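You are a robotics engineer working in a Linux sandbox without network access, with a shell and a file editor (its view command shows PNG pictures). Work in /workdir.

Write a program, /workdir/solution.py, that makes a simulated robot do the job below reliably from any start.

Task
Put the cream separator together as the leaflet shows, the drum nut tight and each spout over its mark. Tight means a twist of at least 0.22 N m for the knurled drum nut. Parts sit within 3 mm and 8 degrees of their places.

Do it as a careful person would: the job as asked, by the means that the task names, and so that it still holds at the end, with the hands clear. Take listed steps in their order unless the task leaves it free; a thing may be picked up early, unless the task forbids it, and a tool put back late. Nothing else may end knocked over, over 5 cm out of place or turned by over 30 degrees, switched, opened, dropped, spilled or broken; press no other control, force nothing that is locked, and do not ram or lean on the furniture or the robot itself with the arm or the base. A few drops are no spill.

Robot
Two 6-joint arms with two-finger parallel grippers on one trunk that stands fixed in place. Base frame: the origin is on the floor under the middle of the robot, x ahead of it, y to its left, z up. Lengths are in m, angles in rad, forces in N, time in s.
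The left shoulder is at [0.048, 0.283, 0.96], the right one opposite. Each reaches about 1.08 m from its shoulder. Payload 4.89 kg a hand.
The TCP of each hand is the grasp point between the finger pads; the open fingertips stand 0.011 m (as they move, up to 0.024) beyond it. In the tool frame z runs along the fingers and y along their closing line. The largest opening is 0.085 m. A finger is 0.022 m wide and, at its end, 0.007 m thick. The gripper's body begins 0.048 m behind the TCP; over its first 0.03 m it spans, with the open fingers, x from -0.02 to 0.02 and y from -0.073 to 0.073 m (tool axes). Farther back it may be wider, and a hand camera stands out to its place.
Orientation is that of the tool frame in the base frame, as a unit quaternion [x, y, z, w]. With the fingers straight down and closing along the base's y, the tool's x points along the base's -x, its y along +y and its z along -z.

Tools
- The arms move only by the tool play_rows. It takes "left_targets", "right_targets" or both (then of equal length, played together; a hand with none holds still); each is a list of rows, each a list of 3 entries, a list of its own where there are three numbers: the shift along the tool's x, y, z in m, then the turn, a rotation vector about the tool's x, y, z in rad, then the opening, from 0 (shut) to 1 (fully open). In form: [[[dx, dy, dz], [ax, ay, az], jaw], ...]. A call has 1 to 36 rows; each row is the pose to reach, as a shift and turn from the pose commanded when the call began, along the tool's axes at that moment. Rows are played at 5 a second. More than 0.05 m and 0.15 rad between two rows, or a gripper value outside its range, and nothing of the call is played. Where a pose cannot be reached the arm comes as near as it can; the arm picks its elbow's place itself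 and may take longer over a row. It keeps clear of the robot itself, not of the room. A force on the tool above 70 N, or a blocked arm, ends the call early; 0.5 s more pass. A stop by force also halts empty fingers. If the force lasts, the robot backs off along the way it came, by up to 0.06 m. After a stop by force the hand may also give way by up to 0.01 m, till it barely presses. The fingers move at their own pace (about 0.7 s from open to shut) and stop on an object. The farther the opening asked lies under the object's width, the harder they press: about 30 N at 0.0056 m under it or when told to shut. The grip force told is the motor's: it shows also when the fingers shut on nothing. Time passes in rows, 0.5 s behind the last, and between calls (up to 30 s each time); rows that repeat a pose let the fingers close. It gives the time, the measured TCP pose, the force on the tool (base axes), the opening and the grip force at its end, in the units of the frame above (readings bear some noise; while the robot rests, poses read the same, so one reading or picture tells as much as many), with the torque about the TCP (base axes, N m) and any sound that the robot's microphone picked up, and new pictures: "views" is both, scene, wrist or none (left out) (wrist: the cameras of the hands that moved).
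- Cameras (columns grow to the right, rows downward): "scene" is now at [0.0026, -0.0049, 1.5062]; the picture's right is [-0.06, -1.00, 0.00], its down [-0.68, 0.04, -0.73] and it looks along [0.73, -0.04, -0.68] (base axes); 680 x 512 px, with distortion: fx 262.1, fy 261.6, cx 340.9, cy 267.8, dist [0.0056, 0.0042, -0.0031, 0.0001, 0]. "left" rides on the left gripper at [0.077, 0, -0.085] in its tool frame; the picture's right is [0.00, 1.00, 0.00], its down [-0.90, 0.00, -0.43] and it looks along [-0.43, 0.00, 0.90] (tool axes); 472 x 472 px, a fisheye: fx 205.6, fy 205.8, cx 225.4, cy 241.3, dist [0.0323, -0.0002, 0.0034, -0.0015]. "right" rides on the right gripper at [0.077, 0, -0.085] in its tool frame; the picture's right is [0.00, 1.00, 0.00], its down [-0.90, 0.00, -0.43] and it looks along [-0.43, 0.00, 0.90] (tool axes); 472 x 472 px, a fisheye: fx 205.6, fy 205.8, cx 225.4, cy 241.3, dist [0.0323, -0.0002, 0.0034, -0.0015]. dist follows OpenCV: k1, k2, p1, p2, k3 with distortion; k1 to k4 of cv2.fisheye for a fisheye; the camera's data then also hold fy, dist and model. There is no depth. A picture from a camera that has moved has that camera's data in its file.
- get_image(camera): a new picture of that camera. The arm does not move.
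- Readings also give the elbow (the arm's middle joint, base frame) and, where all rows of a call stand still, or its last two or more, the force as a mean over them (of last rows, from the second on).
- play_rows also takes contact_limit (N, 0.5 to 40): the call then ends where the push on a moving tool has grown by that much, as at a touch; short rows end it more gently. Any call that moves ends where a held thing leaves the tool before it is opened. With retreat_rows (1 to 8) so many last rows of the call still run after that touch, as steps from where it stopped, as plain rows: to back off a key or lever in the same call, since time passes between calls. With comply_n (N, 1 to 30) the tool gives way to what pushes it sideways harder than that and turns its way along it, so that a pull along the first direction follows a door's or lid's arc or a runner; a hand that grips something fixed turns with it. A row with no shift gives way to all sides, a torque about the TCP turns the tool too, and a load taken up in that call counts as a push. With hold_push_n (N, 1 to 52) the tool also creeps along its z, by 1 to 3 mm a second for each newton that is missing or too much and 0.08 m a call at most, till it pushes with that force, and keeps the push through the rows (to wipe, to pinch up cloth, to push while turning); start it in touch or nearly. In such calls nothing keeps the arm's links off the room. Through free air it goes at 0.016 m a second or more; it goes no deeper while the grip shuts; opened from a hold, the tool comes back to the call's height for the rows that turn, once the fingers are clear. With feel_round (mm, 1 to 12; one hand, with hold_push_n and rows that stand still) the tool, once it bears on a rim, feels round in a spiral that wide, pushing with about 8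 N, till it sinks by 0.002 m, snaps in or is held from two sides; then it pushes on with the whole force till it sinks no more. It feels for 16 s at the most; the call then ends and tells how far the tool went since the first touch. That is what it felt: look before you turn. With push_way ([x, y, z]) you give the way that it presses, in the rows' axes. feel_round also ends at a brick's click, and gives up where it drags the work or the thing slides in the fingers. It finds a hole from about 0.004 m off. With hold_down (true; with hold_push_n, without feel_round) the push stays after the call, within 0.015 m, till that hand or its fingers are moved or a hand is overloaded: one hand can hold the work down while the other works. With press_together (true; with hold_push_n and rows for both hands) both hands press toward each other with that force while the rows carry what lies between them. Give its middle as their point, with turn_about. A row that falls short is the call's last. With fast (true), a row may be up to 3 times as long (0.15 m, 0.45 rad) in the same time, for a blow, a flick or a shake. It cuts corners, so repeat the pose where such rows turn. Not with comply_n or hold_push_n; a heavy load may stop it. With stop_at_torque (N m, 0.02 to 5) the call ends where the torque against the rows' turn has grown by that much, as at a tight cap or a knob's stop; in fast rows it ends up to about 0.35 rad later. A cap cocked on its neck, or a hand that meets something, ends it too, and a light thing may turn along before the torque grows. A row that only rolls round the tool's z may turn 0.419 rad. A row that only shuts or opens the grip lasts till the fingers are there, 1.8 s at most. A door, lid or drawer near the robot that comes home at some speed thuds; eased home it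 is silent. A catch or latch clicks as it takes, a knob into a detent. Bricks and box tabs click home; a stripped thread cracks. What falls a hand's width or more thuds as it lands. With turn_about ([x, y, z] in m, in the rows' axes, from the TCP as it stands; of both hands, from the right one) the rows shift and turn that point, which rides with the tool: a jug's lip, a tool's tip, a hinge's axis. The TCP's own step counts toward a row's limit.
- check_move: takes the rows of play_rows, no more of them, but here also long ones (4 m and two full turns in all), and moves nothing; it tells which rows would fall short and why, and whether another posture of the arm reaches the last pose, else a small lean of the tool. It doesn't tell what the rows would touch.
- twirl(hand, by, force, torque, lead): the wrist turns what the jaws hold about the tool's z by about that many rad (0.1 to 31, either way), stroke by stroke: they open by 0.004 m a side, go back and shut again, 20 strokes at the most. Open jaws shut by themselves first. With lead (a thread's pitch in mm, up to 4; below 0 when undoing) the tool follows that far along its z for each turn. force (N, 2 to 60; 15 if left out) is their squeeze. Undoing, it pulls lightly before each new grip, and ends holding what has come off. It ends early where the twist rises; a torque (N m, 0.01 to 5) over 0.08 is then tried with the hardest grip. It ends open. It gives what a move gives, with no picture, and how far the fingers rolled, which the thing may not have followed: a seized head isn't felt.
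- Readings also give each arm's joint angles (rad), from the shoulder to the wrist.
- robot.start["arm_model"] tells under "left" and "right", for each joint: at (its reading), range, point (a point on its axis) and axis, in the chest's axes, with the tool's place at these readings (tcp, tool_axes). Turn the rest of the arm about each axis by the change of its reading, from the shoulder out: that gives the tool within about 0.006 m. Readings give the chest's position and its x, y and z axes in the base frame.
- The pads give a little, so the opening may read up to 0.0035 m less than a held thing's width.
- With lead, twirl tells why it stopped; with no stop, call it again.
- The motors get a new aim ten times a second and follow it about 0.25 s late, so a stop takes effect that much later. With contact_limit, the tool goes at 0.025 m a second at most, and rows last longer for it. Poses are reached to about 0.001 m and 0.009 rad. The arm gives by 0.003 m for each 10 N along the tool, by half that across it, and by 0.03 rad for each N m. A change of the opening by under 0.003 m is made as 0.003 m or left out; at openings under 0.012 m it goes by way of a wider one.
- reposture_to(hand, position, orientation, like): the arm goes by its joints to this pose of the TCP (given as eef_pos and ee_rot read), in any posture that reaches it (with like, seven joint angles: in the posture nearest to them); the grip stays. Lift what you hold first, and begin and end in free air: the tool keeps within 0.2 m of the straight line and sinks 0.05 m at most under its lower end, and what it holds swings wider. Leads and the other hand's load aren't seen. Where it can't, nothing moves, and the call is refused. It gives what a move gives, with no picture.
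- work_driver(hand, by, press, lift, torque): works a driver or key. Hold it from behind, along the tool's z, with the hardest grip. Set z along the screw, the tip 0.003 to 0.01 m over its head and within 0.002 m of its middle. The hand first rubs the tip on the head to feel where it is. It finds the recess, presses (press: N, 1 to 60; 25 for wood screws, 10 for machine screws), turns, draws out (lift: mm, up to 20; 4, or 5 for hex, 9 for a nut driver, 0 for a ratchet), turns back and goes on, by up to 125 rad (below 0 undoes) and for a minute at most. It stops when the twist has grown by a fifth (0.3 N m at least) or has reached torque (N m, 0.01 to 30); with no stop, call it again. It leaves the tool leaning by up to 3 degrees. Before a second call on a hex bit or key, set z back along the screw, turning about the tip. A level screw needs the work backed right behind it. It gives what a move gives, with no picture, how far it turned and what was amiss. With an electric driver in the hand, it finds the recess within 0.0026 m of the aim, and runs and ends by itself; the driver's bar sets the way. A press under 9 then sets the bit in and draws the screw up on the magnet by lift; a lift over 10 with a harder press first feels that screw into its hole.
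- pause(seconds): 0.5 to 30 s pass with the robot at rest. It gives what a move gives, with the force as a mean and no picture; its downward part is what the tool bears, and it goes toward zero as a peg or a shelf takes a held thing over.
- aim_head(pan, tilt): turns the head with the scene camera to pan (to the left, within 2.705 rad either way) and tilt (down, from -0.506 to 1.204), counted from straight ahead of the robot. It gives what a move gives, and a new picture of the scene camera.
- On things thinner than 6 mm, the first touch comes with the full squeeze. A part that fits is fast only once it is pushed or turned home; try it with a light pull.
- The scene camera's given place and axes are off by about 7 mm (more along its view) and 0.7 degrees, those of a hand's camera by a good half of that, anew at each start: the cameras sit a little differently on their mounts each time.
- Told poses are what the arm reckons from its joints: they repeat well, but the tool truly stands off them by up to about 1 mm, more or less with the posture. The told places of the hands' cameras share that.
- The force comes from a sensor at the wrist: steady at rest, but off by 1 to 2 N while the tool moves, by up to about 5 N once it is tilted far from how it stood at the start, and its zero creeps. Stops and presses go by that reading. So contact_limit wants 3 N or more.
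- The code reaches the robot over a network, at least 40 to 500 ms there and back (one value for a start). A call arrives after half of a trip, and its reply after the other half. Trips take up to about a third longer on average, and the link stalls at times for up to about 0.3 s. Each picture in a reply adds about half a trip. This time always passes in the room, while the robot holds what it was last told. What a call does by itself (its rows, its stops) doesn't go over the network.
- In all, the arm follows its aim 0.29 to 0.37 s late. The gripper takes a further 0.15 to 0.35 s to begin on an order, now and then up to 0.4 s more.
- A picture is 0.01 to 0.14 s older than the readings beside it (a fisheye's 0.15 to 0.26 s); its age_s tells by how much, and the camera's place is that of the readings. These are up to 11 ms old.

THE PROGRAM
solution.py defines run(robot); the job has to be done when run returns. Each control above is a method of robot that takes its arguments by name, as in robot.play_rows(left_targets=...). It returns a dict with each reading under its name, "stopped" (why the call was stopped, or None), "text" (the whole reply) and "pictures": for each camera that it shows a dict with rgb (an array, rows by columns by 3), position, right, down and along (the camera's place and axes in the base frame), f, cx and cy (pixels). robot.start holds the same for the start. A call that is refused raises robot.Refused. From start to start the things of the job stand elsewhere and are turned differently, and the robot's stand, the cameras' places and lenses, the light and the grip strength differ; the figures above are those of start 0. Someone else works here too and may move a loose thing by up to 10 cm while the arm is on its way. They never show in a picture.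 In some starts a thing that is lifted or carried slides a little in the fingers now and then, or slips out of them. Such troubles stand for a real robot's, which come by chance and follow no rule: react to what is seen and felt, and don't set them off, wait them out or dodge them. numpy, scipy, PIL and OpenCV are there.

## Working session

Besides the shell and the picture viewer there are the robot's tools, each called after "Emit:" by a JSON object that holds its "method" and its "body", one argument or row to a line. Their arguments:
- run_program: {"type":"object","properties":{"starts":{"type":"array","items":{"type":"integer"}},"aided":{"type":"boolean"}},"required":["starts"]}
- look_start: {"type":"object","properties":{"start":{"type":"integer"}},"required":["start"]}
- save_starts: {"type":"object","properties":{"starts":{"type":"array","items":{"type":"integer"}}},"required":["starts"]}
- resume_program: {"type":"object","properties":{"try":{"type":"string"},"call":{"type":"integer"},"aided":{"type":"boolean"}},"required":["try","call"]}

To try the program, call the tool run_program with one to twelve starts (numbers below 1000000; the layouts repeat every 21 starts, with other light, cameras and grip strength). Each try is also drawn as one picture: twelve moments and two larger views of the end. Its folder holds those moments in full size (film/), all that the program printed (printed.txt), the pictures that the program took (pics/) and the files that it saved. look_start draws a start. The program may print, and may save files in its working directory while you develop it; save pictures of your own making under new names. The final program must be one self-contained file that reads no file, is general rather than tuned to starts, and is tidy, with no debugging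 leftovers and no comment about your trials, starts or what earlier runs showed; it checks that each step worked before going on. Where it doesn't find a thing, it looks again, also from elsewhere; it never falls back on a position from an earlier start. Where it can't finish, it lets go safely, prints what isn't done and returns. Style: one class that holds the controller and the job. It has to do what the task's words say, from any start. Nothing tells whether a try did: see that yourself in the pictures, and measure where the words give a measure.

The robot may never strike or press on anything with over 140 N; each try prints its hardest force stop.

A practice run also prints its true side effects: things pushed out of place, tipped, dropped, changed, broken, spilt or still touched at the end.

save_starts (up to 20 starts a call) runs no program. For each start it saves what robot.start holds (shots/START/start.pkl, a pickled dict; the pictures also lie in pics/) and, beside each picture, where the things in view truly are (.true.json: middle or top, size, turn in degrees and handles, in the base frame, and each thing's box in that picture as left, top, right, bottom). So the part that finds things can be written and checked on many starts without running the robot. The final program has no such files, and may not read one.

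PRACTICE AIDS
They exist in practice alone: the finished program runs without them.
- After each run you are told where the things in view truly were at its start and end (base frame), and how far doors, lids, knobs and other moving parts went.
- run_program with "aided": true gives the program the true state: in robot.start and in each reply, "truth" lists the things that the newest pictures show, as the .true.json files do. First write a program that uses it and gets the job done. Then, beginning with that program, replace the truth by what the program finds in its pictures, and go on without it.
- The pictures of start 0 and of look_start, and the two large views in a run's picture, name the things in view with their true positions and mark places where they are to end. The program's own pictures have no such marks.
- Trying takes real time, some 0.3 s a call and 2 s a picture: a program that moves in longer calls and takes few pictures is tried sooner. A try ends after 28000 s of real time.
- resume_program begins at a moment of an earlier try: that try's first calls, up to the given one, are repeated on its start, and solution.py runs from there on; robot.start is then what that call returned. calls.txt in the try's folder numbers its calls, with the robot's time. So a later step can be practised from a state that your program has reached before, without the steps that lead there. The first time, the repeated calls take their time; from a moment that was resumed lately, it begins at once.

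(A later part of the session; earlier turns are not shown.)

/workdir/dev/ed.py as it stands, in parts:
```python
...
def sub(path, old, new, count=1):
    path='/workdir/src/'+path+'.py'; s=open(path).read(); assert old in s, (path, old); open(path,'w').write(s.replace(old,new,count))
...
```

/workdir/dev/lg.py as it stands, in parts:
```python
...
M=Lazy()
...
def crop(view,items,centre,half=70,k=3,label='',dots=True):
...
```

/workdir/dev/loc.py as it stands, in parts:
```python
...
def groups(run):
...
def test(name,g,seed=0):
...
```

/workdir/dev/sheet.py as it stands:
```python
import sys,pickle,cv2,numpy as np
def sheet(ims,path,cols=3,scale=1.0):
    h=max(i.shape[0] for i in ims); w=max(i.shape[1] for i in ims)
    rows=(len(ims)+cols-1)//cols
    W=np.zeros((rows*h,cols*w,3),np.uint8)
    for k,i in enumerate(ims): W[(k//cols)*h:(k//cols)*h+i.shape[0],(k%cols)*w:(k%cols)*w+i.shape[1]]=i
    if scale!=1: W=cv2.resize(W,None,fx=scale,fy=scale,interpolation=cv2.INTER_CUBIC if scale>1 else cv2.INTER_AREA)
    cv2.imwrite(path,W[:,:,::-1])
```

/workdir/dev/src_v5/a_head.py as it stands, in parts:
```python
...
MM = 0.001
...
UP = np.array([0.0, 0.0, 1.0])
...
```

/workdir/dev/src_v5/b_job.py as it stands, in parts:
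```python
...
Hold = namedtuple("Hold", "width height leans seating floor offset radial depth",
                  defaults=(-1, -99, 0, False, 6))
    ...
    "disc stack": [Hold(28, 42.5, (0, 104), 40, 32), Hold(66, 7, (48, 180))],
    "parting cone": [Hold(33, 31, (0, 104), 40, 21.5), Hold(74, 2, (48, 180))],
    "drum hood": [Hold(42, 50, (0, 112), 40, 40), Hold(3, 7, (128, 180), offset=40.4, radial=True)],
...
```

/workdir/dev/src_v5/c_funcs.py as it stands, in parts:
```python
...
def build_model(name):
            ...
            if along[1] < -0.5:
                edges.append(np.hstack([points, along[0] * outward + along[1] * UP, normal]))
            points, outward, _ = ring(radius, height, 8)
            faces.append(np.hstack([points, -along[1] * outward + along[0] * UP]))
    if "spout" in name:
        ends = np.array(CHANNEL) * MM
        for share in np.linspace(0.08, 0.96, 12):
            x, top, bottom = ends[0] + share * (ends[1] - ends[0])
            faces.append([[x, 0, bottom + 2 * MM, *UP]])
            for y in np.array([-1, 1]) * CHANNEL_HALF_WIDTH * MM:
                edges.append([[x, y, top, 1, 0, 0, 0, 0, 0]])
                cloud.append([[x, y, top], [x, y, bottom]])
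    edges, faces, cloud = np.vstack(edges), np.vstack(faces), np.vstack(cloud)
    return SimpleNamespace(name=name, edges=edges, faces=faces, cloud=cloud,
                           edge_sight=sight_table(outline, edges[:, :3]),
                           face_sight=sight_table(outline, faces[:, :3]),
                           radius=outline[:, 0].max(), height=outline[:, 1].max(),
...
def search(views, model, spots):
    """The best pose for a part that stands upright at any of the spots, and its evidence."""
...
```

```bash
cd /workdir; sed -n 316,434p src/c_funcs.py; cat dev/debug.py dev/drops.py dev/ed.py dev/sum.py
```

```text
def nearest_edges(view, model, pose, reach):
    """For the part's edge samples: indices, the picture's nearest edges, their normals, weights."""
    pixels, direction, _, seen = visible_edges(view, model, pose)
    index = np.flatnonzero(seen)
    pixels, direction = pixels[index], direction[index]
    normal = direction[:, ::-1] * (1, -1)
    offsets = np.arange(-reach - 0.5, reach + 0.51, 0.125)
    line = pixels[:, None] + offsets[:, None] * normal[:, None]
    tone = sum(sample(view.tone, line + step * direction[:, None], cv2.INTER_CUBIC)
               for step in (-0.7, 0.7)) / 2
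    slope, offsets = np.linalg.norm(tone[:, 8:] - tone[:, :-8], axis=2), offsets[4:-4]
    peak = np.zeros_like(slope)
    peak[:, 1:-1] = slope[:, 1:-1] * (slope[:, 1:-1] >= np.maximum(slope[:, 2:], slope[:, :-2]))
    best = (peak * np.exp(-(offsets / reach) ** 2)).argmax(1)
    strength = peak[np.arange(len(best)), best]
    weight = np.clip((strength - 0.025) / 0.1, 0, 1)
    return index, pixels + offsets[best][:, None] * normal, normal, np.sqrt(weight)


def fit_edges(sightings, spread, reaches=(2.5, 1.5, 1.0)):
    """The unknowns that lay models on the pictures' edges.

    sightings(unknowns) lists (view, model, pose); spread is how far off zero they may be.
    """
    spread = np.asarray(spread, float)
    scaled = np.zeros(len(spread))

    def misfit(values, matches):
        errors = [((project(view, transform(pose, model.edges[index, :3]))[0] - pixels)
                   * normal).sum(1) * weight
                  for (view, model, pose), (index, pixels, normal, weight)
                  in zip(sightings(values * spread), matches)]
        errors = np.concatenate(errors) / 0.4
        return np.r_[errors / (1 + errors ** 2) ** 0.25, 1.5 * values]

    for reach in reaches:
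        matches = [nearest_edges(*sighting, reach) for sighting in sightings(scaled * spread)]
        scaled = least_squares(misfit, scaled, args=(matches,), max_nfev=6).x
    return scaled * spread


def poses_round(pose, span, step, heights=(0,)):
    """The pose shifted over a square grid."""
    line = np.arange(-span, span + step / 2, step)
    shifts = np.stack(np.meshgrid(line, line, heights), -1).reshape(-1, 3)
    return shifted(pose, shifts)


def support(views, model, poses):
    """The evidence of several pictures: mostly the best one's, a little the second's."""
    scores = np.sort([evidence(view, model, poses) for view in views], axis=0)[::-1]
    return scores[0] if len(views) == 1 else 0.7 * scores[0] + 0.3 * scores[1]


def scores_of(views, model, poses):
    return np.concatenate([support(views, model, poses[first:first + 400])
                           for first in range(0, len(poses), 400)])


def best_pose(views, model, poses):
    scores = scores_of(views, model, poses)
    return poses[scores.argmax()], scores.max()


def fit_mount(views, mount, model, housing):
    """The camera's true mount and the housing's pose, from pictures of it all round."""
    middle, sighted = np.array([0, 0, model.height, 1]), []
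    for view in views:
        depths = np.arange(-6, 7)[:, None, None] * 0.003 * unit((housing - view.camera)[:3, 3])
        poses = shifted(poses_round(housing, 0.015, 0.003), depths[::2]).reshape(-1, 4, 4)
        pose, _ = best_pose([blurred(view)], model, poses)
        poses = shifted(poses_round(pose, 0.002, MM), depths / 2).reshape(-1, 4, 4)
        pose, _ = best_pose([view], model, poses)
        sighted.append(np.linalg.inv(view.camera) @ pose @ middle)
    spread = np.r_[0.004, 0.004, 0.008, [0.005] * 3, 0.02, 0.02]

    def misfit(change):
        place = shifted(housing, [*change[6:], 0]) @ middle
        errors = [(np.linalg.inv(view.tool @ mount @ nudge(change)) @ place - seen)[:3]
                  / (0.0005, 0.0005, 0.0015) for view, seen in zip(views, sighted)]
        return np.r_[np.concatenate(errors), change / spread]

    rough = least_squares(misfit, np.zeros(8), loss="soft_l1", x_scale=spread).x

    def sightings(change):
        for view in views:
            view.camera = view.tool @ mount @ nudge(rough + change)
            yield view, model, shifted(housing, [*(rough + change)[6:], 0])

    change = fit_edges(sightings, spread / 2, (1.5, 1.5, 1.0, 1.0))
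    return mount @ nudge(rough + change), list(sightings(change))[0][2]


def turned(pose, yaws, pivot=None):
    """The pose turned by each of the angles about the vertical through pivot, or its own origin."""
    centre = shifted(np.eye(4), pose[:3, 3] if pivot is None else pivot)
    return spun(centre, yaws) @ np.linalg.inv(centre) @ pose


def spun(pose, yaws):
    """The pose turned about the part's own axis by each of the angles."""
    return pose @ nudge(np.outer(yaws, (0, 0, 0, 0, 0, 1)))


def all_round(degrees):
    return np.radians(np.arange(0, 360, degrees))


def aim_channel(views, model, pose):
    """The part's pose, turned so that its channel, if it has one, lies where the pictures show it."""
    _, channel = ring_and_channel(model)
    return best_pose(views, channel, spun(pose, all_round(0.75)))[0] if len(channel.edges) else pose


def find_mark(views, housing, name):
    """The direction from the housing's axis to a spout's label, and how well the label shows."""
    angles = np.radians(np.arange(0, 360, 0.5))
    outward = np.column_stack([np.cos(angles), np.sin(angles), 0 * angles])
    wall = transform(housing, LABEL_RADIUS * outward + np.arange(0.076, 0.098, 0.002)[:, None, None] * UP)


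# ---- development wrapper ----
import pickle, re, time, traceback
np.set_printoptions(precision=1, suppress=True, linewidth=220)
INSPECT_ALL = False
TRACE = open('trace.txt', 'w')


def true_pose(t):
    """Only for upright things."""
    c = np.array(t['centre'][:2])
    if 'spout' in t['name']:
        a = np.radians(t['yaw']); c = c + 0.036 * np.array([-np.sin(a), np.cos(a)])
    return pose_of([*c, t['foot_top_z'][0]], np.radians(t['yaw'] - 90))


class Spy:
    def __init__(s, robot):
        s._r = robot; s.start = robot.start; s.Refused = robot.Refused; s.n = 0; s.truth = {}; s.last = None; s.t = 0
    def __getattr__(s, k):
        f = getattr(s._r, k)
        def call(**kw):
            rep = f(**kw); s.n += 1; s.last = rep; s.t = rep.get('time', s.t)
            if rep.get('pictures'):
                s.truth = {t['name'].replace('knurled ', ''): t for t in rep.get('truth') or []}
            lines = [l[:200] for l in rep['text'].split('\n') if not l.startswith(('left', 'right', 'chest', 'head', 'time', 'stops so')) and 'as much as was asked' not in l]
            if lines and k not in ('get_image', 'aim_head') and (rep.get('stopped') or k == 'twirl' or 'sound' in rep['text'].lower() or 'heard' in rep['text'].lower() or 'short' in rep['text']):
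                print(f'   #{s.n} {k} ', lines, file=TRACE, flush=True)
            return rep
        return call


class Debug(SeparatorAssembler):
    def __init__(s, robot):
        super().__init__(Spy(robot)); s.log = []; s.view = None; s.inspected = []
    def say(s, *a):
        print(f'#{s.robot.n} t={s.robot.t:.0f}', *a, file=TRACE, flush=True)
    def look(s):
        v = s.view = super().look(); hand = s.hand
        s.log.append(dict(n=s.robot.n, hand=hand, pic={k: x for k, x in s.robot.last['pictures'][hand].items() if k != 'rgb'}, tool=v.tool, mount=s.mount[hand], width=s.width(),
                          table=s.table_colour[hand], truth=s.robot.last.get('truth'), poses=dict(s.poses), load=dict(name=s.load.name, pose=s.load.pose, score=s.load.score, width=s.load.grip.width) if s.load else None, housing=dict(s.housing),
                          seated=list(s.seated), why='<'.join(f.name for f in traceback.extract_stack()[-2:-7:-1])))
        return v
    def tr(s, name):
        t = s.robot.truth.get(name)
        if not t: return ''
        return f"true {(true_pose(t)[:3, 3] - s.poses['housing'][:3, 3]) * 1000} tilt {t['tilt']} yaw {t['yaw'] - 90}"
    def rel(s, pose):
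        return f"{(pose[:3, 3] - s.poses['housing'][:3, 3]) * 1000} tilt {np.degrees(tilt_of(pose)):.1f} yaw {np.degrees(yaw_of(pose)):.0f}"
    def overview(s):
        super().overview(); sp = table_spots(); sp = sp[inset(s.table, sp) > 0]; s.say('table', sp.min(0)[:2] * 1000, sp.max(0)[:2] * 1000, 'leaflet', s.leaflet.min(0)[:2] * 1000, s.leaflet.max(0)[:2] * 1000)
    def calibrate(s):
        super().calibrate(); hand = s.hand
        s.say('cal', hand, change_between(CAMERA_MOUNT, s.mount[hand]) * 1000, s.housing[hand][:3, 3] * 1000, {k: float(round(np.degrees(v), 1)) for k, v in s.marks.items()})
    def find_parts(s, views, names):
        t = time.time(); super().find_parts(views, names)
        s.say('found', f'{time.time() - t:.1f}s', 'missing', [n for n in names if n not in s.poses])
    def find_again(s, name, near=None):
        s.say('FIND AGAIN', name, near); super().find_again(name, near)
        s.say('FOUND', name, s.rel(s.poses[name]), s.tr(name))
    def finish_step(s, seat):
        name = s.load.name
        try:
            super().finish_step(seat)
        finally:
            v, m, p = s.view, s.models[name], seat; f = fit_freely([v], m, p)
            s.say('  check', name, f'edge {edge_evidence(v, m, p)[0]:.2f} share {edge_evidence(v, m, p)[1]:.2f} fit {edge_evidence(v, m, f)[0]:.2f}', change_between(p, f) * 1000, s.tr(name))
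    def sits(s, views, name, seat):
        r = super().sits(views, name, seat); m = s.models[name]
        if len(views) > 1 or not r:
            f = fit_freely(views, m, seat)
            s.say('  sits', name, r, 'edge', np.array([edge_evidence(v, m, f) for v in views]).T.ravel() * 100, change_between(seat, f) * 1000, s.tr(name))
        return r
    def look_round(s, place):
        s.round = super().look_round(place); return s.round
    def inspect(s):
        n = len(s.seated); super().inspect()
        if n > 5:
            out = []
            for name in s.marks:
                if name in s.seated:
                    p, sc = best_pose(s.round, ring_and_channel(s.models[name])[1], spun(s.poses[name], all_round(0.75)))
                    out += [name, f'{sc:.2f} {np.degrees(wrap(yaw_of(p) - s.marks[name])):.1f}', s.tr(name)[-12:]]
            s.say('INSPECT', n, len(s.seated), *out)
    def weight(s):
        w = super().weight(); s.say('  weight', w, s.rel(s.tool())); return w
    def note_seated(s, name, seat):
        super().note_seated(name, seat); s.say('SEATED', name, s.tr(name))
        if INSPECT_ALL and len(s.seated) < 11 and name not in s.inspected:
            s.inspected.append(name); s.inspect()
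    def find_near(s, name, place):
        t = time.time(); pose, score = super().find_near(name, place)
        s.say('  locate', name, f'{score:.2f}', s.rel(pose), s.tr(name), f'{time.time() - t:.1f}s'); return pose, score
    def twirl(s, **k):
        r = super().twirl(**k); s.say('  twirl', k, r, s.rel(s.tool()), 'T', np.array(s.reading[s.hand + '_wrist_torque']) * 1000); return r
    def sight(s, view, name):
        try:
            return super().sight(view, name)
        finally:
            m, p = s.models[name], s.poses[name]
            s.say('  sight', name, f'ev {evidence(view, m, p):.2f} edge {edge_evidence(view, m, p)[0]:.2f}', s.rel(p), s.tr(name))
    def measure_load(s):
        before = s.load.pose; super().measure_load(); v, m = s.view, s.load.model
        s.log[-1]['after'] = s.load.pose
        s.say('  load', s.load.name, f'{s.load.score:.2f} {edge_evidence(v, m, v.tool @ before)[0]:.2f} {edge_evidence(v, m, v.tool @ s.load.pose)[0]:.2f}',
              'kept' if before is s.load.pose else f'SLID {change_between(before, s.load.pose) * 1000}', 'at', s.rel(s.tool() @ s.load.pose), s.tr(s.load.name))
    def plan(s, name):
        t = time.time(); p = super().plan(name)
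        s.say('PLAN', name, p.hand, f'value {p.value:.2f} detour {p.detour} w {p.width * 1000:.0f} lean {180 - np.degrees(tilt_of(p.tool)):.0f} world {180 - np.degrees(tilt_of(s.poses[name] @ p.tool)):.0f}', 'radial' * p.radial, 'handicap' * (p.handicap > 0), s.rel(s.poses[name]), f'{time.time() - t:.1f}s')
        return p
    def move(s, goal, *a, **k):
        r = super().move(goal, *a, **k)
        if 'contact_limit' in k:
            s.say('  guarded', bool(r), 'off goal', (s.tool()[:3, 3] - goal[:3, 3]) * 1000, 'F', np.array(s.reading[s.hand + '_contact_force']))
        return r
    def play(s, tools, **k):
        if k.get('contact_limit') == 8 and traceback.extract_stack()[-2].name == 'travel': s.say('TIGHT PATH')
        tools, load = list(tools), s.load
        try:
            return super().play(tools, **k)
        except StepFailed:
            if load and not s.load:
                m = re.search(r'row (\d+)', s.reading['text']); row = min(int(m[1]), len(tools)) if m else 0
                s.say('DROP', load.name, f'{row}/{len(tools)}', s.rel(s.tool() @ load.pose), traceback.extract_stack()[-3].name)
            raise
    def set_opening(s, o):
        super().set_opening(o)
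        s.say('  jaw', f'{o * 1000:.0f} -> {s.width() * 1000:.1f}', 'grip', s.reading[s.hand + '_grasp_force'], 'F', np.array(s.reading[s.hand + '_contact_force']))
    def recover(s):
        s.say('RECOVER', s.why); super().recover()
    def set_down(s):
        name = s.load.name; super().set_down(); s.say('SET DOWN', name, s.rel(s.poses[name]))


def run(robot):
    job = Debug(robot); t = time.time()
    def init(self, text):
        Exception.__init__(self, text); job.why = text; job.say('FAILED', text)
    StepFailed.__init__ = init
    try:
        job.run()
    except Exception:
        print(traceback.format_exc()[-500:]); job.say(traceback.format_exc())
    finally:
        print('seated', len(job.seated), 'calls', job.robot.n, 'time', job.robot.t, 'real', round(time.time() - t))
        pickle.dump(job.log, open('log.pkl', 'wb'))


DROP_P, DROP_LOW, DROP_PARTS = 0.6, 0.35, list(STEPS)
plain_play = Debug.play


def dropping_play(s, tools, **k):
    if not hasattr(s, 'dice'):
        s.dice = np.random.default_rng(int(abs(s.robot.start['pictures']['scene']['rgb'].astype(int).sum())) + SEED); s.dropped = []
    names = [f.name for f in traceback.extract_stack()[-4:-1]]
    if s.load and names[-1] == 'travel' and names[-2] == 'seat' and s.load.name in DROP_PARTS and s.load.name not in s.dropped:
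        s.dropped.append(s.load.name)
        if s.dice.random() < DROP_P:
            tools = list(tools); n = max(1, int(len(tools) * s.dice.uniform(DROP_LOW, 1.0))); load, s.load = s.load, None
            first = max(0, n - 4)
            if first: plain_play(s, tools[:first])
            part = (tools + [tools[-1]] * 4)[first:n + 3]
            rows = [[c[:3].tolist(), c[3:].tolist(), 0 if first + i < n - 2 else min(1, (load.grip.width + 0.012) / FULL_OPENING)] for i, c in enumerate(change_between(s.aim, t) for t in part)]
            s.reading = s.robot.play_rows(**{s.hand + '_targets': rows}); s.aim = s.tool() if s.reading['stopped'] else part[-1]
            s.say('DROP', load.name, f'{n}/{len(tools)}', s.rel(tools[n - 1] @ load.pose))
            s.reading = s.robot.pause(seconds=0.5)
            raise StepFailed(f'the {load.name} was dropped')
    return plain_play(s, tools, **k)


Debug.play = dropping_play
SEED = 0
import re
def sub(path, old, new, count=1):
    path='/workdir/src/'+path+'.py'; s=open(path).read(); assert old in s, (path, old); open(path,'w').write(s.replace(old,new,count))
def fn(path, name, new=''):
    """Replace (or remove) a module-level function."""
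    path='/workdir/src/'+path+'.py'; s=open(path).read().rstrip('\n'); m=re.search(r'\n\n\ndef '+name+r'\(.*?(?=\n\n\n[A-Za-z#]|\Z)', s, re.S); assert m, name
    open(path,'w').write(s[:m.start()]+('\n\n\n'+new.strip('\n') if new else '')+s[m.end():]+'\n')
def method(name, new=''):
    path='/workdir/src/e_class.py'; s=open(path).read(); m=re.search(r'\n\n    def '+name+r'\(.*?(?=\n\n    def |\n\n    # [A-Z]|\n\n\ndef )', s, re.S); assert m, name
    open(path,'w').write(s[:m.start()]+('\n\n'+new.strip('\n') if new else '')+s[m.end():])
def add(path, new):
    open('/workdir/src/'+path+'.py','a').write('\n\n'+new.strip('\n')+'\n')
import sys,re,glob
for d in sorted(glob.glob(f'/workdir/runs/{sys.argv[1]}_start*'),key=lambda s:int(s.split('start')[-1])):
    if len(sys.argv)>2 and d.split('start')[-1] not in sys.argv[2:]: continue
    out=[]; cur=None; seated=0
    def num(s): return ','.join(str(round(float(x))) for x in s.split())
    for l in open(d+'/trace.txt'):
        m=re.match(r'#(\d+) t=\d+ +(.*)',l)
        if not m:
            if 'Error' in l: out.append('  '+l.strip()[:150])
            continue
        n,t=m.groups()
        if t.startswith('DROP'):
            m=re.match(r'DROP (\w+ \w+) (\S+) \[(.*?)\]',t); x=[float(v) for v in m[3].split()]
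            cur=f'  #{n} {m[1]} r{(x[0]**2+x[1]**2)**.5:.0f} z{x[2]:.0f}:'
        elif t.startswith('FAILED') and 'was dropped' not in t:
            cur=(cur or f'  #{n}')+' !'+re.sub(r'the (drum|disc|parting|milk|cream|float|supply|tank) \w+ ?','',t[7:])[:24].strip()
        elif t.startswith('locate') and cur is not None:
            m=re.match(r'locate \w+ \w+ (\S+) \[(.*?)\] tilt (\S+) yaw \S+ (?:true \[(.*?)\] tilt (\S+))?',t)
            same=m[4] and abs(float(m[3])-float(m[5]))<4 and float(m[5])<3 and max(abs(float(a)-float(b)) for a,b in zip(m[2].split(),m[4].split()))<4
            cur+=f' <{m[1][1:]} {num(m[2])}/{float(m[3]):.0f}'+(' ok' if same else f' T{num(m[4])}/{m[5]}' if m[4] else ' T?')+'>'
        elif t.startswith('PLAN') and cur is not None:
            m=re.match(r'PLAN \w+ \w+ (\w)\w+ value (\S+) detour (\d) w (\d+) lean (\d+) world (\d+)',t); cur+=f' {m[1]}{m[3]}w{m[4]}l{m[5]}^{m[6]}'
        elif t.startswith('SET DOWN') and cur is not None: cur+=' put'
        elif t.startswith('TIGHT') and cur is not None: cur+=' tight'
        elif t.startswith('SEATED'):
            seated+=1
            if cur: out.append(cur[:420]+' OK')
            cur=None
    if cur: out.append(cur[:520]+' LOST')
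    easy=[o for o in out if re.fullmatch(r'  #\d+ [\w ]+ r\d+ z\d+: <\S+ \S+ ok>( [lr]0\S+)? OK',o)]
    print(d.split('/')[-1],'seated',seated,'easy',len(easy)); print('\n'.join(o for o in out if o not in easy))
```

```bash
cd /workdir; ls runs | sed 's/_start.*//' | uniq -c | tr '\n' ' '; python - <<'E'
import glob,re,collections
st=collections.defaultdict(list)
for f in glob.glob('runs/01[0-7]_start*/trace.txt'):
    cur=None
    for l in open(f):
        m=re.search(r'PLAN (\w+ \w+) \w+ value \S+ detour \d w (\d+)',l)
        if m: cur=(m[1],int(m[2]))
        m=re.search(r'jaw 0 -> (\S+)',l)
        if m and cur: st[cur].append(float(m[1]))
import numpy as np
for k in sorted(st): v=np.array(st[k]); print(k,len(v),np.percentile(v,[0,5,50,95,100]).round(1))
E
awk 'length>100' src/*.py | wc -l
```

```text
      1 003       1 004       1 005      10 006       1 007       2 008       1 009       4 010       3 011       6 012       6 013       8 014      12 015       1 016       1 017       4 018 ('cream spout', 22) 35 [21.9 21.9 22.  22.1 22.1]
('cream spout', 40) 1 [41.7 41.7 41.7 41.7 41.7]
('cream spout', 42) 9 [40.8 40.8 41.7 43.4 43.7]
('disc stack', 28) 37 [26.7 27.1 27.6 28.1 28.1]
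('drum bottom', 20) 35 [19.2 19.4 19.7 20.1 20.1]
('drum hood', 3) 1 [4.3 4.3 4.3 4.3 4.3]
('drum hood', 42) 35 [41.  41.1 41.9 42.5 42.5]
('drum nut', 36) 40 [ 0.  34.7 35.6 36.  36.1]
('float chamber', 4) 14 [3.7 6.2 8.1 8.5 8.5]
('float chamber', 58) 29 [55.9 56.1 57.6 58.1 58.1]
('milk float', 14) 26 [13.5 13.5 13.9 14.1 14.1]
('milk float', 49) 3 [47.9 48.7 56.1 56.4 56.4]
('milk spout', 22) 50 [ 0.   0.  22.  22.1 22.1]
('parting cone', 33) 34 [ 0.  31.4 32.  32.8 33.2]
('parting cone', 74) 11 [67.5 67.5 68.8 69.1 69.1]
('supply tank', 20) 27 [18.4 18.4 19.6 20.1 20.1]
('tank tap', 26) 24 [25.1 25.1 25.7 26.  26. ]
52
```

```bash
cd /workdir; cat dev/loc.py dev/lg.py; python dev/sum.py 014 | cut -c1-420
```

```text
exec(open('dev/lg.py').read())
import re
def groups(run):
    L=load(run); G=[]; cur=[]
    for e in L:
        if 'look_round' in e['why']:
            cur.append(e)
            if len(cur)==4: G.append(cur); cur=[]
    names=re.findall(r'FIND AGAIN ([a-z ]+?) (?:\[|None)|^#(\d+) ',open(f'/workdir/runs/{run}/trace.txt').read())
    T=[(int(m[0]),m[1]) for m in re.findall(r'^#(\d+) t=\d+ FIND AGAIN ([a-z]+ [a-z]+)',open(f'/workdir/runs/{run}/trace.txt').read(),re.M)]
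    return [([nm for n,nm in T if n<g[0]['n']][-1],g) for g in G]
def truth_of(g,name):
    for e in g[::-1]:
        t=tt(e,name)
        if t: return t
def test(name,g,seed=0):
    e=g[-1]; views=[V(x) for x in g]; P={k:v for k,v in e['poses'].items() if k!=name}; m=M[name]; H=P['housing']
    known=np.vstack([transform(p,M[k].cloud) for k,p in P.items()])
    place=np.mean([x['tool'][:3,3] for x in g],0); place[2]=TABLE
    t0=time.time()
    views=[without_edges_of(hidden_by(v,known),[(M[k],p) for k,p in P.items()]) for v in views]
    top=max(P[k][2,3]+M[k].height for k in ['housing']+e['seated'])
    guesses=[shifted(H,(STEPS[name]*MM+np.arange(0,max(top+0.012-TABLE-STEPS[name]*MM,0.002),MM))[:,None]*UP)]
    sp=table_spots().reshape(-1,3); sp=sp[np.hypot(*(sp-place)[:,:2].T)<0.13]
    guesses.append(search(views,m,sp)[0][None])
    poses,scores=locate(views,m,place,relief_of(known),guesses,np.random.default_rng(seed))
    t=truth_of(g,name); o=np.argsort(-scores); s=''
    def c(p): return (p@(0,0.0,m.height/2,1))[:3]+(0.036*p[:3,0] if 'spout' in name else 0)
    def ok(p): return t and np.linalg.norm(c(p)-t['centre'])<0.005 and (abs(np.degrees(tilt_of(p))-t['tilt'])<8 or name=='drum nut' and abs(180-np.degrees(tilt_of(p))-t['tilt'])<8)
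    good=[scores[i] for i in o if ok(poses[i])]; bad=[i for i in o if not ok(poses[i])]
    print(e['n'],name,'true',t and (np.round((np.array(t['centre'])-H[:3,3])*1000),t['tilt'],round(np.hypot(*(place-t['centre'])[:2])*1000)),'good %.2f'%good[0] if good else 'NONE', bad and 'bad %.2f %s %.0f'%(scores[bad[0]],np.round((c(poses[bad[0]])-H[:3,3])*1000),np.degrees(tilt_of(poses[bad[0]]))),'%.0fs'%(time.time()-t0),flush=True)
    return views,poses[o],scores[o]
if __name__=='__main__':
    for a in sys.argv[1:]:
        run,_,k=a.partition(':'); G=groups(run); print(run,len(G))
        for name,g in (G[:int(k)] if k else G): test(name,g)
import sys,pickle,time,os,glob,json; sys.path.insert(0,'/workdir/dev')
exec(''.join(open(f'/workdir/src/{f}.py').read() for f in ('a_head','b_colours','b_job','c_funcs','d_kin')))
from sheet import sheet
np.set_printoptions(precision=2,suppress=True,linewidth=200)
class Lazy(dict):
    def __missing__(s,k): s[k]=build_model(k); return s[k]
M=Lazy()
def load(run):
    L=pickle.load(open(f'/workdir/runs/{run}/log.pkl','rb'))
    fs=sorted((f for f in glob.glob(f'/workdir/runs/{run}/pics/*.png') if 'scene' not in f and '/000_' not in f),key=lambda f:int(os.path.basename(f).split('_')[0]))
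    for e,f in zip(L,fs):
        assert e['hand'] in f,(e['n'],f); e['file']=f
    return L
def at(L,n): return min(L,key=lambda e:abs(e['n']-n))
def V(e): return make_view({**e['pic'],'rgb':cv2.imread(e['file'])[:,:,::-1]},e['tool'],e['mount'],e['width'],e['table'])
def tt(e,name):
    for t in e['truth'] or []:
        if t['name'].endswith(name): return t
def tp(e,name):
    t=tt(e,name)
    if t:
        c=np.array(t['centre'][:2])
        if 'spout' in name:
            a=np.radians(t['yaw']); c=c+0.036*np.array([-np.sin(a),np.cos(a)])
        return pose_of([*c,t['foot_top_z'][0]],np.radians(t['yaw']-90))
def crop(view,items,centre,half=70,k=3,label='',dots=True):
    c=np.round(project(view,np.array(centre)[None])[0][0]).astype(int)
    A=np.array([[k,0,-(c[0]-half)*k+(k-1)/2],[0,k,-(c[1]-half)*k+(k-1)/2]],float)
    im=cv2.warpAffine(np.clip(view.rgb,0,255).astype(np.uint8),A,(int(2*half*k),int(2*half*k)),flags=cv2.INTER_CUBIC)
    for j,(m,pose) in enumerate(items):
        px,d,own,seen=visible_edges(view,m,pose)
        for q in px[seen]@A[:,:2].T+A[:,2]: cv2.circle(im,(int(q[0]*16),int(q[1]*16)),18,[(255,0,255),(0,255,0),(255,255,0)][j%3],-1,cv2.LINE_AA,4)
    cv2.putText(im,label,(4,14),0,0.5,(255,255,255),1,cv2.LINE_AA)
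    return im
014_start1 seated 11 easy 2
  #54 drum bottom r20 z139: <.35 -13,33,109/17 T-9,21,90/18> <.24 221,30,34/55 T-9,21,90/18> <.17 220,44,41/56 T-9,21,90/18> l0w20l16^1 OK
  #147 disc stack r107 z193: <.44 -53,115,2/1 T-54,117,-1/6> l0w28l0^0 OK
  #196 parting cone r89 z186: <.67 -34,124,3/6 T-34,126,-1/5> l0w33l0^0 OK
  #257 drum hood r50 z180: <.12 -124,-131,25/8 T155,170,0/180> <.04 -75,-646,40/112 T155,170,0/180> <.65 155,171,60/180 T155,170,0/180> l2w3l176^4 <.38 100,200,46/116 T95,173,-34/116> put l1w42l112^4 <.45 100,153,1/0 ok> put l0w42l0^0 OK
  #409 drum nut r1 z166: <.15 -144,-137,40/127 T-37,208,0/0> <.58 -37,209,1/1 ok> l0w36l0^0 OK
  #567 float chamber r20 z183: <.04 128,-14,128/141 T82,-312,0/180> <.54 83,-312,40/180 T82,-312,0/180> r1w4l136^44 !is not between the finge <.47 82,-311,40/180 T?> r1w4l136^44 <.48 -202,-228,41/180 T-204,-229,0/180> put r1w4l136^44 !is not between the finge <.49 -210,-233,40/180 T-211,-233,0/180> r1w4l136^44 !slipped out of the finge <.47 -55,-192,40/180 T?> r1w4l136^44 !is not between the finge <.48 -56,-194,40/18
  #934 tank tap r383 z287: <.40 -181,-359,6/85 T-158,-321,-12/84> r0w26l64^21 !does not seem to sit in <.39 0,-2,191/2 ok> OK
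014_start5 seated 5 easy 2
  #231 milk spout r0 z181: <.04 49,-55,141/41 T-501,-118,-740/0> <.18 260,-77,68/109 T-501,-118,-740/0> <.19 259,-32,68/105 T-501,-118,-740/0> <.08 190,-76,102/128 T-501,-118,-740/0> <.13 253,119,65/108 T-501,-118,-740/0> !there is no way to take <.17 284,-159,62/90 T-501,-118,-740/0> <.13 300,-177,0/1 T-501,-118,-740/0> <.18 296,183,64/96 T-501,-118,-740/0> <.09 173,-56,101/131 T-501,-118,-740/0> <.19 252,40,64/114 
014_start7 seated 1 easy 1
  #110 disc stack r131 z173: <.29 75,68,36/119 T57,76,-26/119> <.39 76,68,36/119 T57,76,-26/119> !there is no way to take <.39 75,68,36/120 T57,76,-26/119> !there is no way to take <.41 75,68,36/121 T57,76,-26/119> !there is no way to take <.42 75,68,36/120 T57,76,-26/119> !there is no way to take <.38 75,68,36/120 T57,76,-26/119> !there is no way to take <.39 76,68,36/120 T57,76,-26/119> !there is no way to take <.4
014_start8 seated 5 easy 0
  #80 !slipped out of the finge <.47 -120,201,-1/0 ok> l0w28l0^0 OK
  #148 drum hood r0 z181: <.18 0,-2,99/3 T2,4,85/17> <.20 0,-2,99/3 T2,4,85/17> <.05 410,656,47/118 T2,4,85/17> <.12 -129,-160,58/179 T2,4,85/17> <.16 289,679,44/117 T2,4,85/17> l0w42l0^3 !does not go down to its put l0w42l0^0 OK
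  #372 milk spout r0 z181: <.14 -186,-92,60/90 T-215,-44,0/180> <.14 287,66,65/101 T-215,-44,0/180> <.57 -208,-115,29/180 T-215,-44,0/180> r1w22l136^44 !is not between the finge <.51 -209,-116,30/180 T-215,-44,0/180> r1w22l136^44 !is not between the finge <.51 -209,-115,30/180 T-215,-44,0/180> r1w22l136^44 !is not between the finge <.52 -208,-115,30/180 T-215,-44,0/180> r1w22l136^44 !is not between the finge <.51 -20
014_start10 seated 11 easy 2
  #149 drum hood r0 z181: <.26 0,0,83/0 ok> <.10 -59,-647,42/115 T0,0,82/0> <.08 105,-643,42/112 T0,0,82/0> <.11 85,-646,42/113 T0,0,82/0> <.36 0,0,83/1 ok> OK
  #314 milk spout r86 z184: <.37 -76,-138,4/2 T-77,-144,0/0> <.47 -77,-144,0/0 ok> r0w22l24^24 OK
014_start11 seated 9 easy 5
  #377 float chamber r45 z182: <.12 16,-186,62/90 T?> <.46 57,-258,41/180 T?> r1w4l136^44 !is not between the finge <.44 53,-256,40/180 T53,-256,0/180> r1w4l136^44 !is not between the finge <.44 51,-257,41/180 T51,-257,0/180> r1w4l136^44 !the right hand was stopp !the right hand was stopp !the right hand was stopp <.03 104,-45,64/99 T182,-311,0/180> <.28 182,-307,43/177 T182,-311,0/180> <.07 385,-442,59/90 T182,-311,
  #840 milk float r21 z214: <.36 0,-2,183/141 T-1,5,143/141> <.17 21,-88,148/103 T-1,5,143/141> <.22 0,-1,184/144 T-1,5,143/141> l1w49l104^37 !is not between the finge <.32 1,-2,184/145 T-1,4,143/141> <.13 28,-84,124/105 T-1,4,143/141> <.20 0,-1,185/145 T-1,4,143/141> l1w49l88^57 !is not between the finge <.31 -1,-2,185/148 T-2,5,143/141> <.11 0,-2,184/146 T-2,5,143/141> <.19 -1,0,184/145 T-2,5,143/141> l1w49l128^20 
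  #1077 !is not where it was <.05 212,-334,45/49 T423,-414,0/0> <.35 423,-415,0/1 ok> <.14 217,-600,52/62 T423,-414,0/0> <.03 -14,15,215/176 T423,-414,0/0> !there is no way to take <.34 423,-414,0/0 ok> <.36 423,-414,0/1 ok> <.06 -85,743,55/67 T423,-414,0/0> <.07 69,-7,214/131 T423,-414,0/0> !there is no way to take <.34 423,-414,0/0 ok> <.35 423,-414,0/0 ok> <.02 -281,600,53/63 T423,-414,0/0> <.04 1,15,84/179 T423,-
014_start12 seated 11 easy 3
  #195 drum nut r21 z179: <.17 115,-126,47/133 T-104,291,0/0> <.20 86,694,17/88 T-104,291,0/0> <.60 -104,292,1/0 ok> l0w36l0^0 OK
  #389 milk float r116 z214: <.36 -36,125,22/140 T-42,120,0/0> <.42 -42,121,1/2 ok> l0w14l16^16 OK
014_start14 seated 2 easy 0
  #98 parting cone r342 z182: <.61 -44,283,36/178 T-44,282,0/180> l2w74l176^3 !is not between the finge <.62 -44,283,37/178 T-43,281,0/180> l2w74l176^2 !is not between the finge <.61 -44,283,36/178 T-43,282,0/180> l2w74l176^3 !is not between the finge <.61 -43,282,37/179 T-43,281,0/180> l2w74l176^3 !is not between the finge <.61 -43,282,37/179 T?> l2w74l176^3 !is not between the finge <.61 -43,282,36/178 T-43,281,0/1
```

```bash
cd /workdir; export OMP_NUM_THREADS=1; cat > /tmp/e1.py <<'E'
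exec(open('/workdir/dev/ed.py').read())
sub('b_job','Hold(74, 2, (48, 180))','Hold(70, 2, (48, 180))')
sub('c_funcs','faces.append([[x, 0, bottom + 2 * MM, *UP]])','faces.append([[x, 0, bottom + 2 * MM, *UP], [x, 0, bottom, *-UP]])')
E
python /tmp/e1.py; cat > /tmp/t.py <<'E'
__name__='x'
exec(open('dev/loc.py').read())
G=groups('014_start8')
out=[]
for name,g in G:
    if name=='milk spout' and g[0]['n']>380 and len(out)<4:
        views,poses,scores=test(name,g)
        if scores[0]>0.3:
            for v in views: out.append(crop(v,[(M[name],poses[0])],poses[0][:3,3],half=130,k=1.5))
cv2.imwrite('dev/o.png',np.hstack(out)[:,:,::-1])
E
timeout 500 python /tmp/t.py
```

```text
414 milk spout true (array([-212.,  -80.,   14.]), 180, 340) NONE bad 0.12 [263.   1.  92.] 90 10s
427 milk spout true (array([-212.,  -80.,   14.]), 180, 32) good 0.61 bad 0.35 [-212.  -80.   15.] 1 10s
```

View /workdir/dev/o.png

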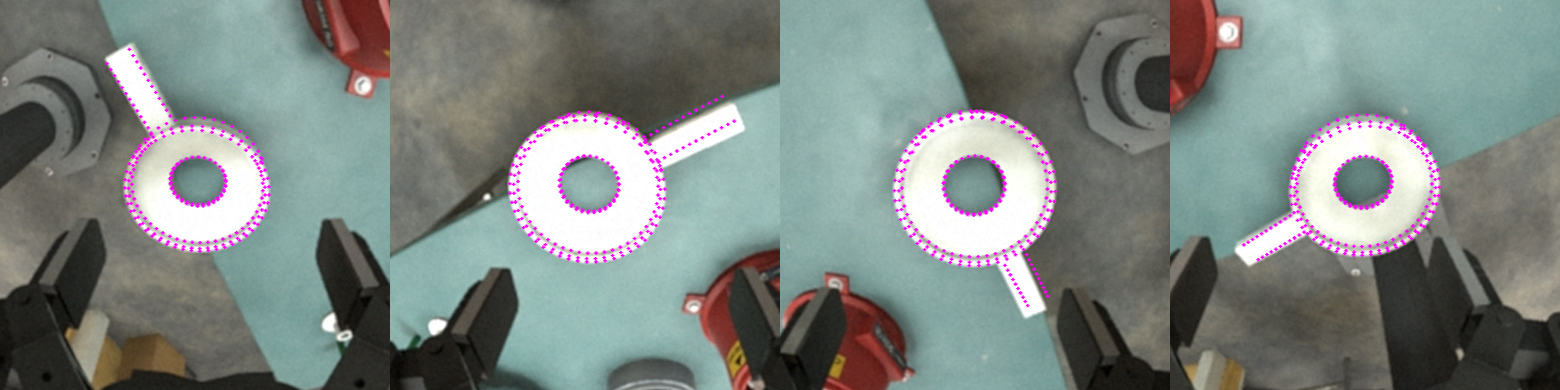

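```bash
cd /workdir; grep -h DROP runs/015_*/trace.txt runs/016_*/trace.txt runs/017_*/trace.txt | cut -c1-120; python dev/sum.py 015 | cut -c1-300; cat runs/018_start103/printed.txt | head
```

```text
#172 t=489 DROP milk spout 0/57 [ -46.6 -187.4   55.1] tilt 0.3 yaw 110 seat
#392 t=937 DROP supply tank 0/5 [  79.7 -406.9   25.4] tilt 0.1 yaw 0 move
#511 t=1150 DROP supply tank 0/22 [ -45.1 -248.6  216.8] tilt 0.4 yaw 0 seat
#212 t=597 DROP cream spout 0/47 [ 35.4 194.9 128.4] tilt 0.2 yaw -130 seat
#171 t=519 DROP milk spout 0/5 [ -99.  -138.9   25.3] tilt 0.4 yaw -151 move
#198 t=593 DROP milk spout 0/5 [-103.5 -141.    24.3] tilt 0.6 yaw -151 move
#284 t=806 DROP cream spout 0/69 [149.1 441.6  21.6] tilt 0.1 yaw -131 seat
#80 t=167 DROP disc stack 0/17 [-76.3 243.9  23.5] tilt 0.4 yaw -23 seat
#173 t=351 DROP drum nut 0/12 [ -5.3 112.6 107.9] tilt 0.4 yaw -10 seat
015_start22 seated 11 easy 0
  #356 !does not seem to sit in <.40 2,-1,193/1 ok> OK
015_start23 seated 11 easy 0

015_start26 seated 13 easy 1

015_start28 seated 11 easy 0
  #305 !is not where it was <.35 108,-415,1/0 ok> <.09 326,-66,-3/2 T107,-415,0/0> <.07 47,-736,56/68 T107,-415,0/0> <.02 97,32,261/104 T107,-415,0/0> r0w20l0^0 OK
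015_start29 seated 14 easy 0
  #137 !does not seem to sit in <.28 1,0,85/1 ok> <.07 -134,-649,42/114 T1,-1,82/0> <.14 -45,-649,43/114 T1,-1,82/0> OK
  #471 !is not where it was <.57 83,-477,1/0 ok> r0w20l8^8 OK
015_start31 seated 11 easy 0

015_start32 seated 11 easy 1
  #184 !does not seem to sit in <.52 -1,1,106/2 T-2,2,95/3> r0w22l0^2 !does not seem to sit in <.55 -1,0,103/1 ok> OK
015_start33 seated 13 easy 0
  #212 cream spout r198 z128: <.53 63,215,0/0 ok> l0w22l0^0 l0w22l0^0 OK
015_start35 seated 11 easy 2

015_start36 seated 11 easy 2

015_start37 seated 11 easy 0
  #375 !does not seem to sit in <.38 0,0,193/0 ok> OK
015_start38 seated 11 easy 0

Trying again: the supply tank slipped out of the fingers.
Trying again: the tank tap slipped out of the fingers.grep: runs/016_*/trace.txt: No such file or directory
grep: runs/017_*/trace.txt: No such file or directory
```

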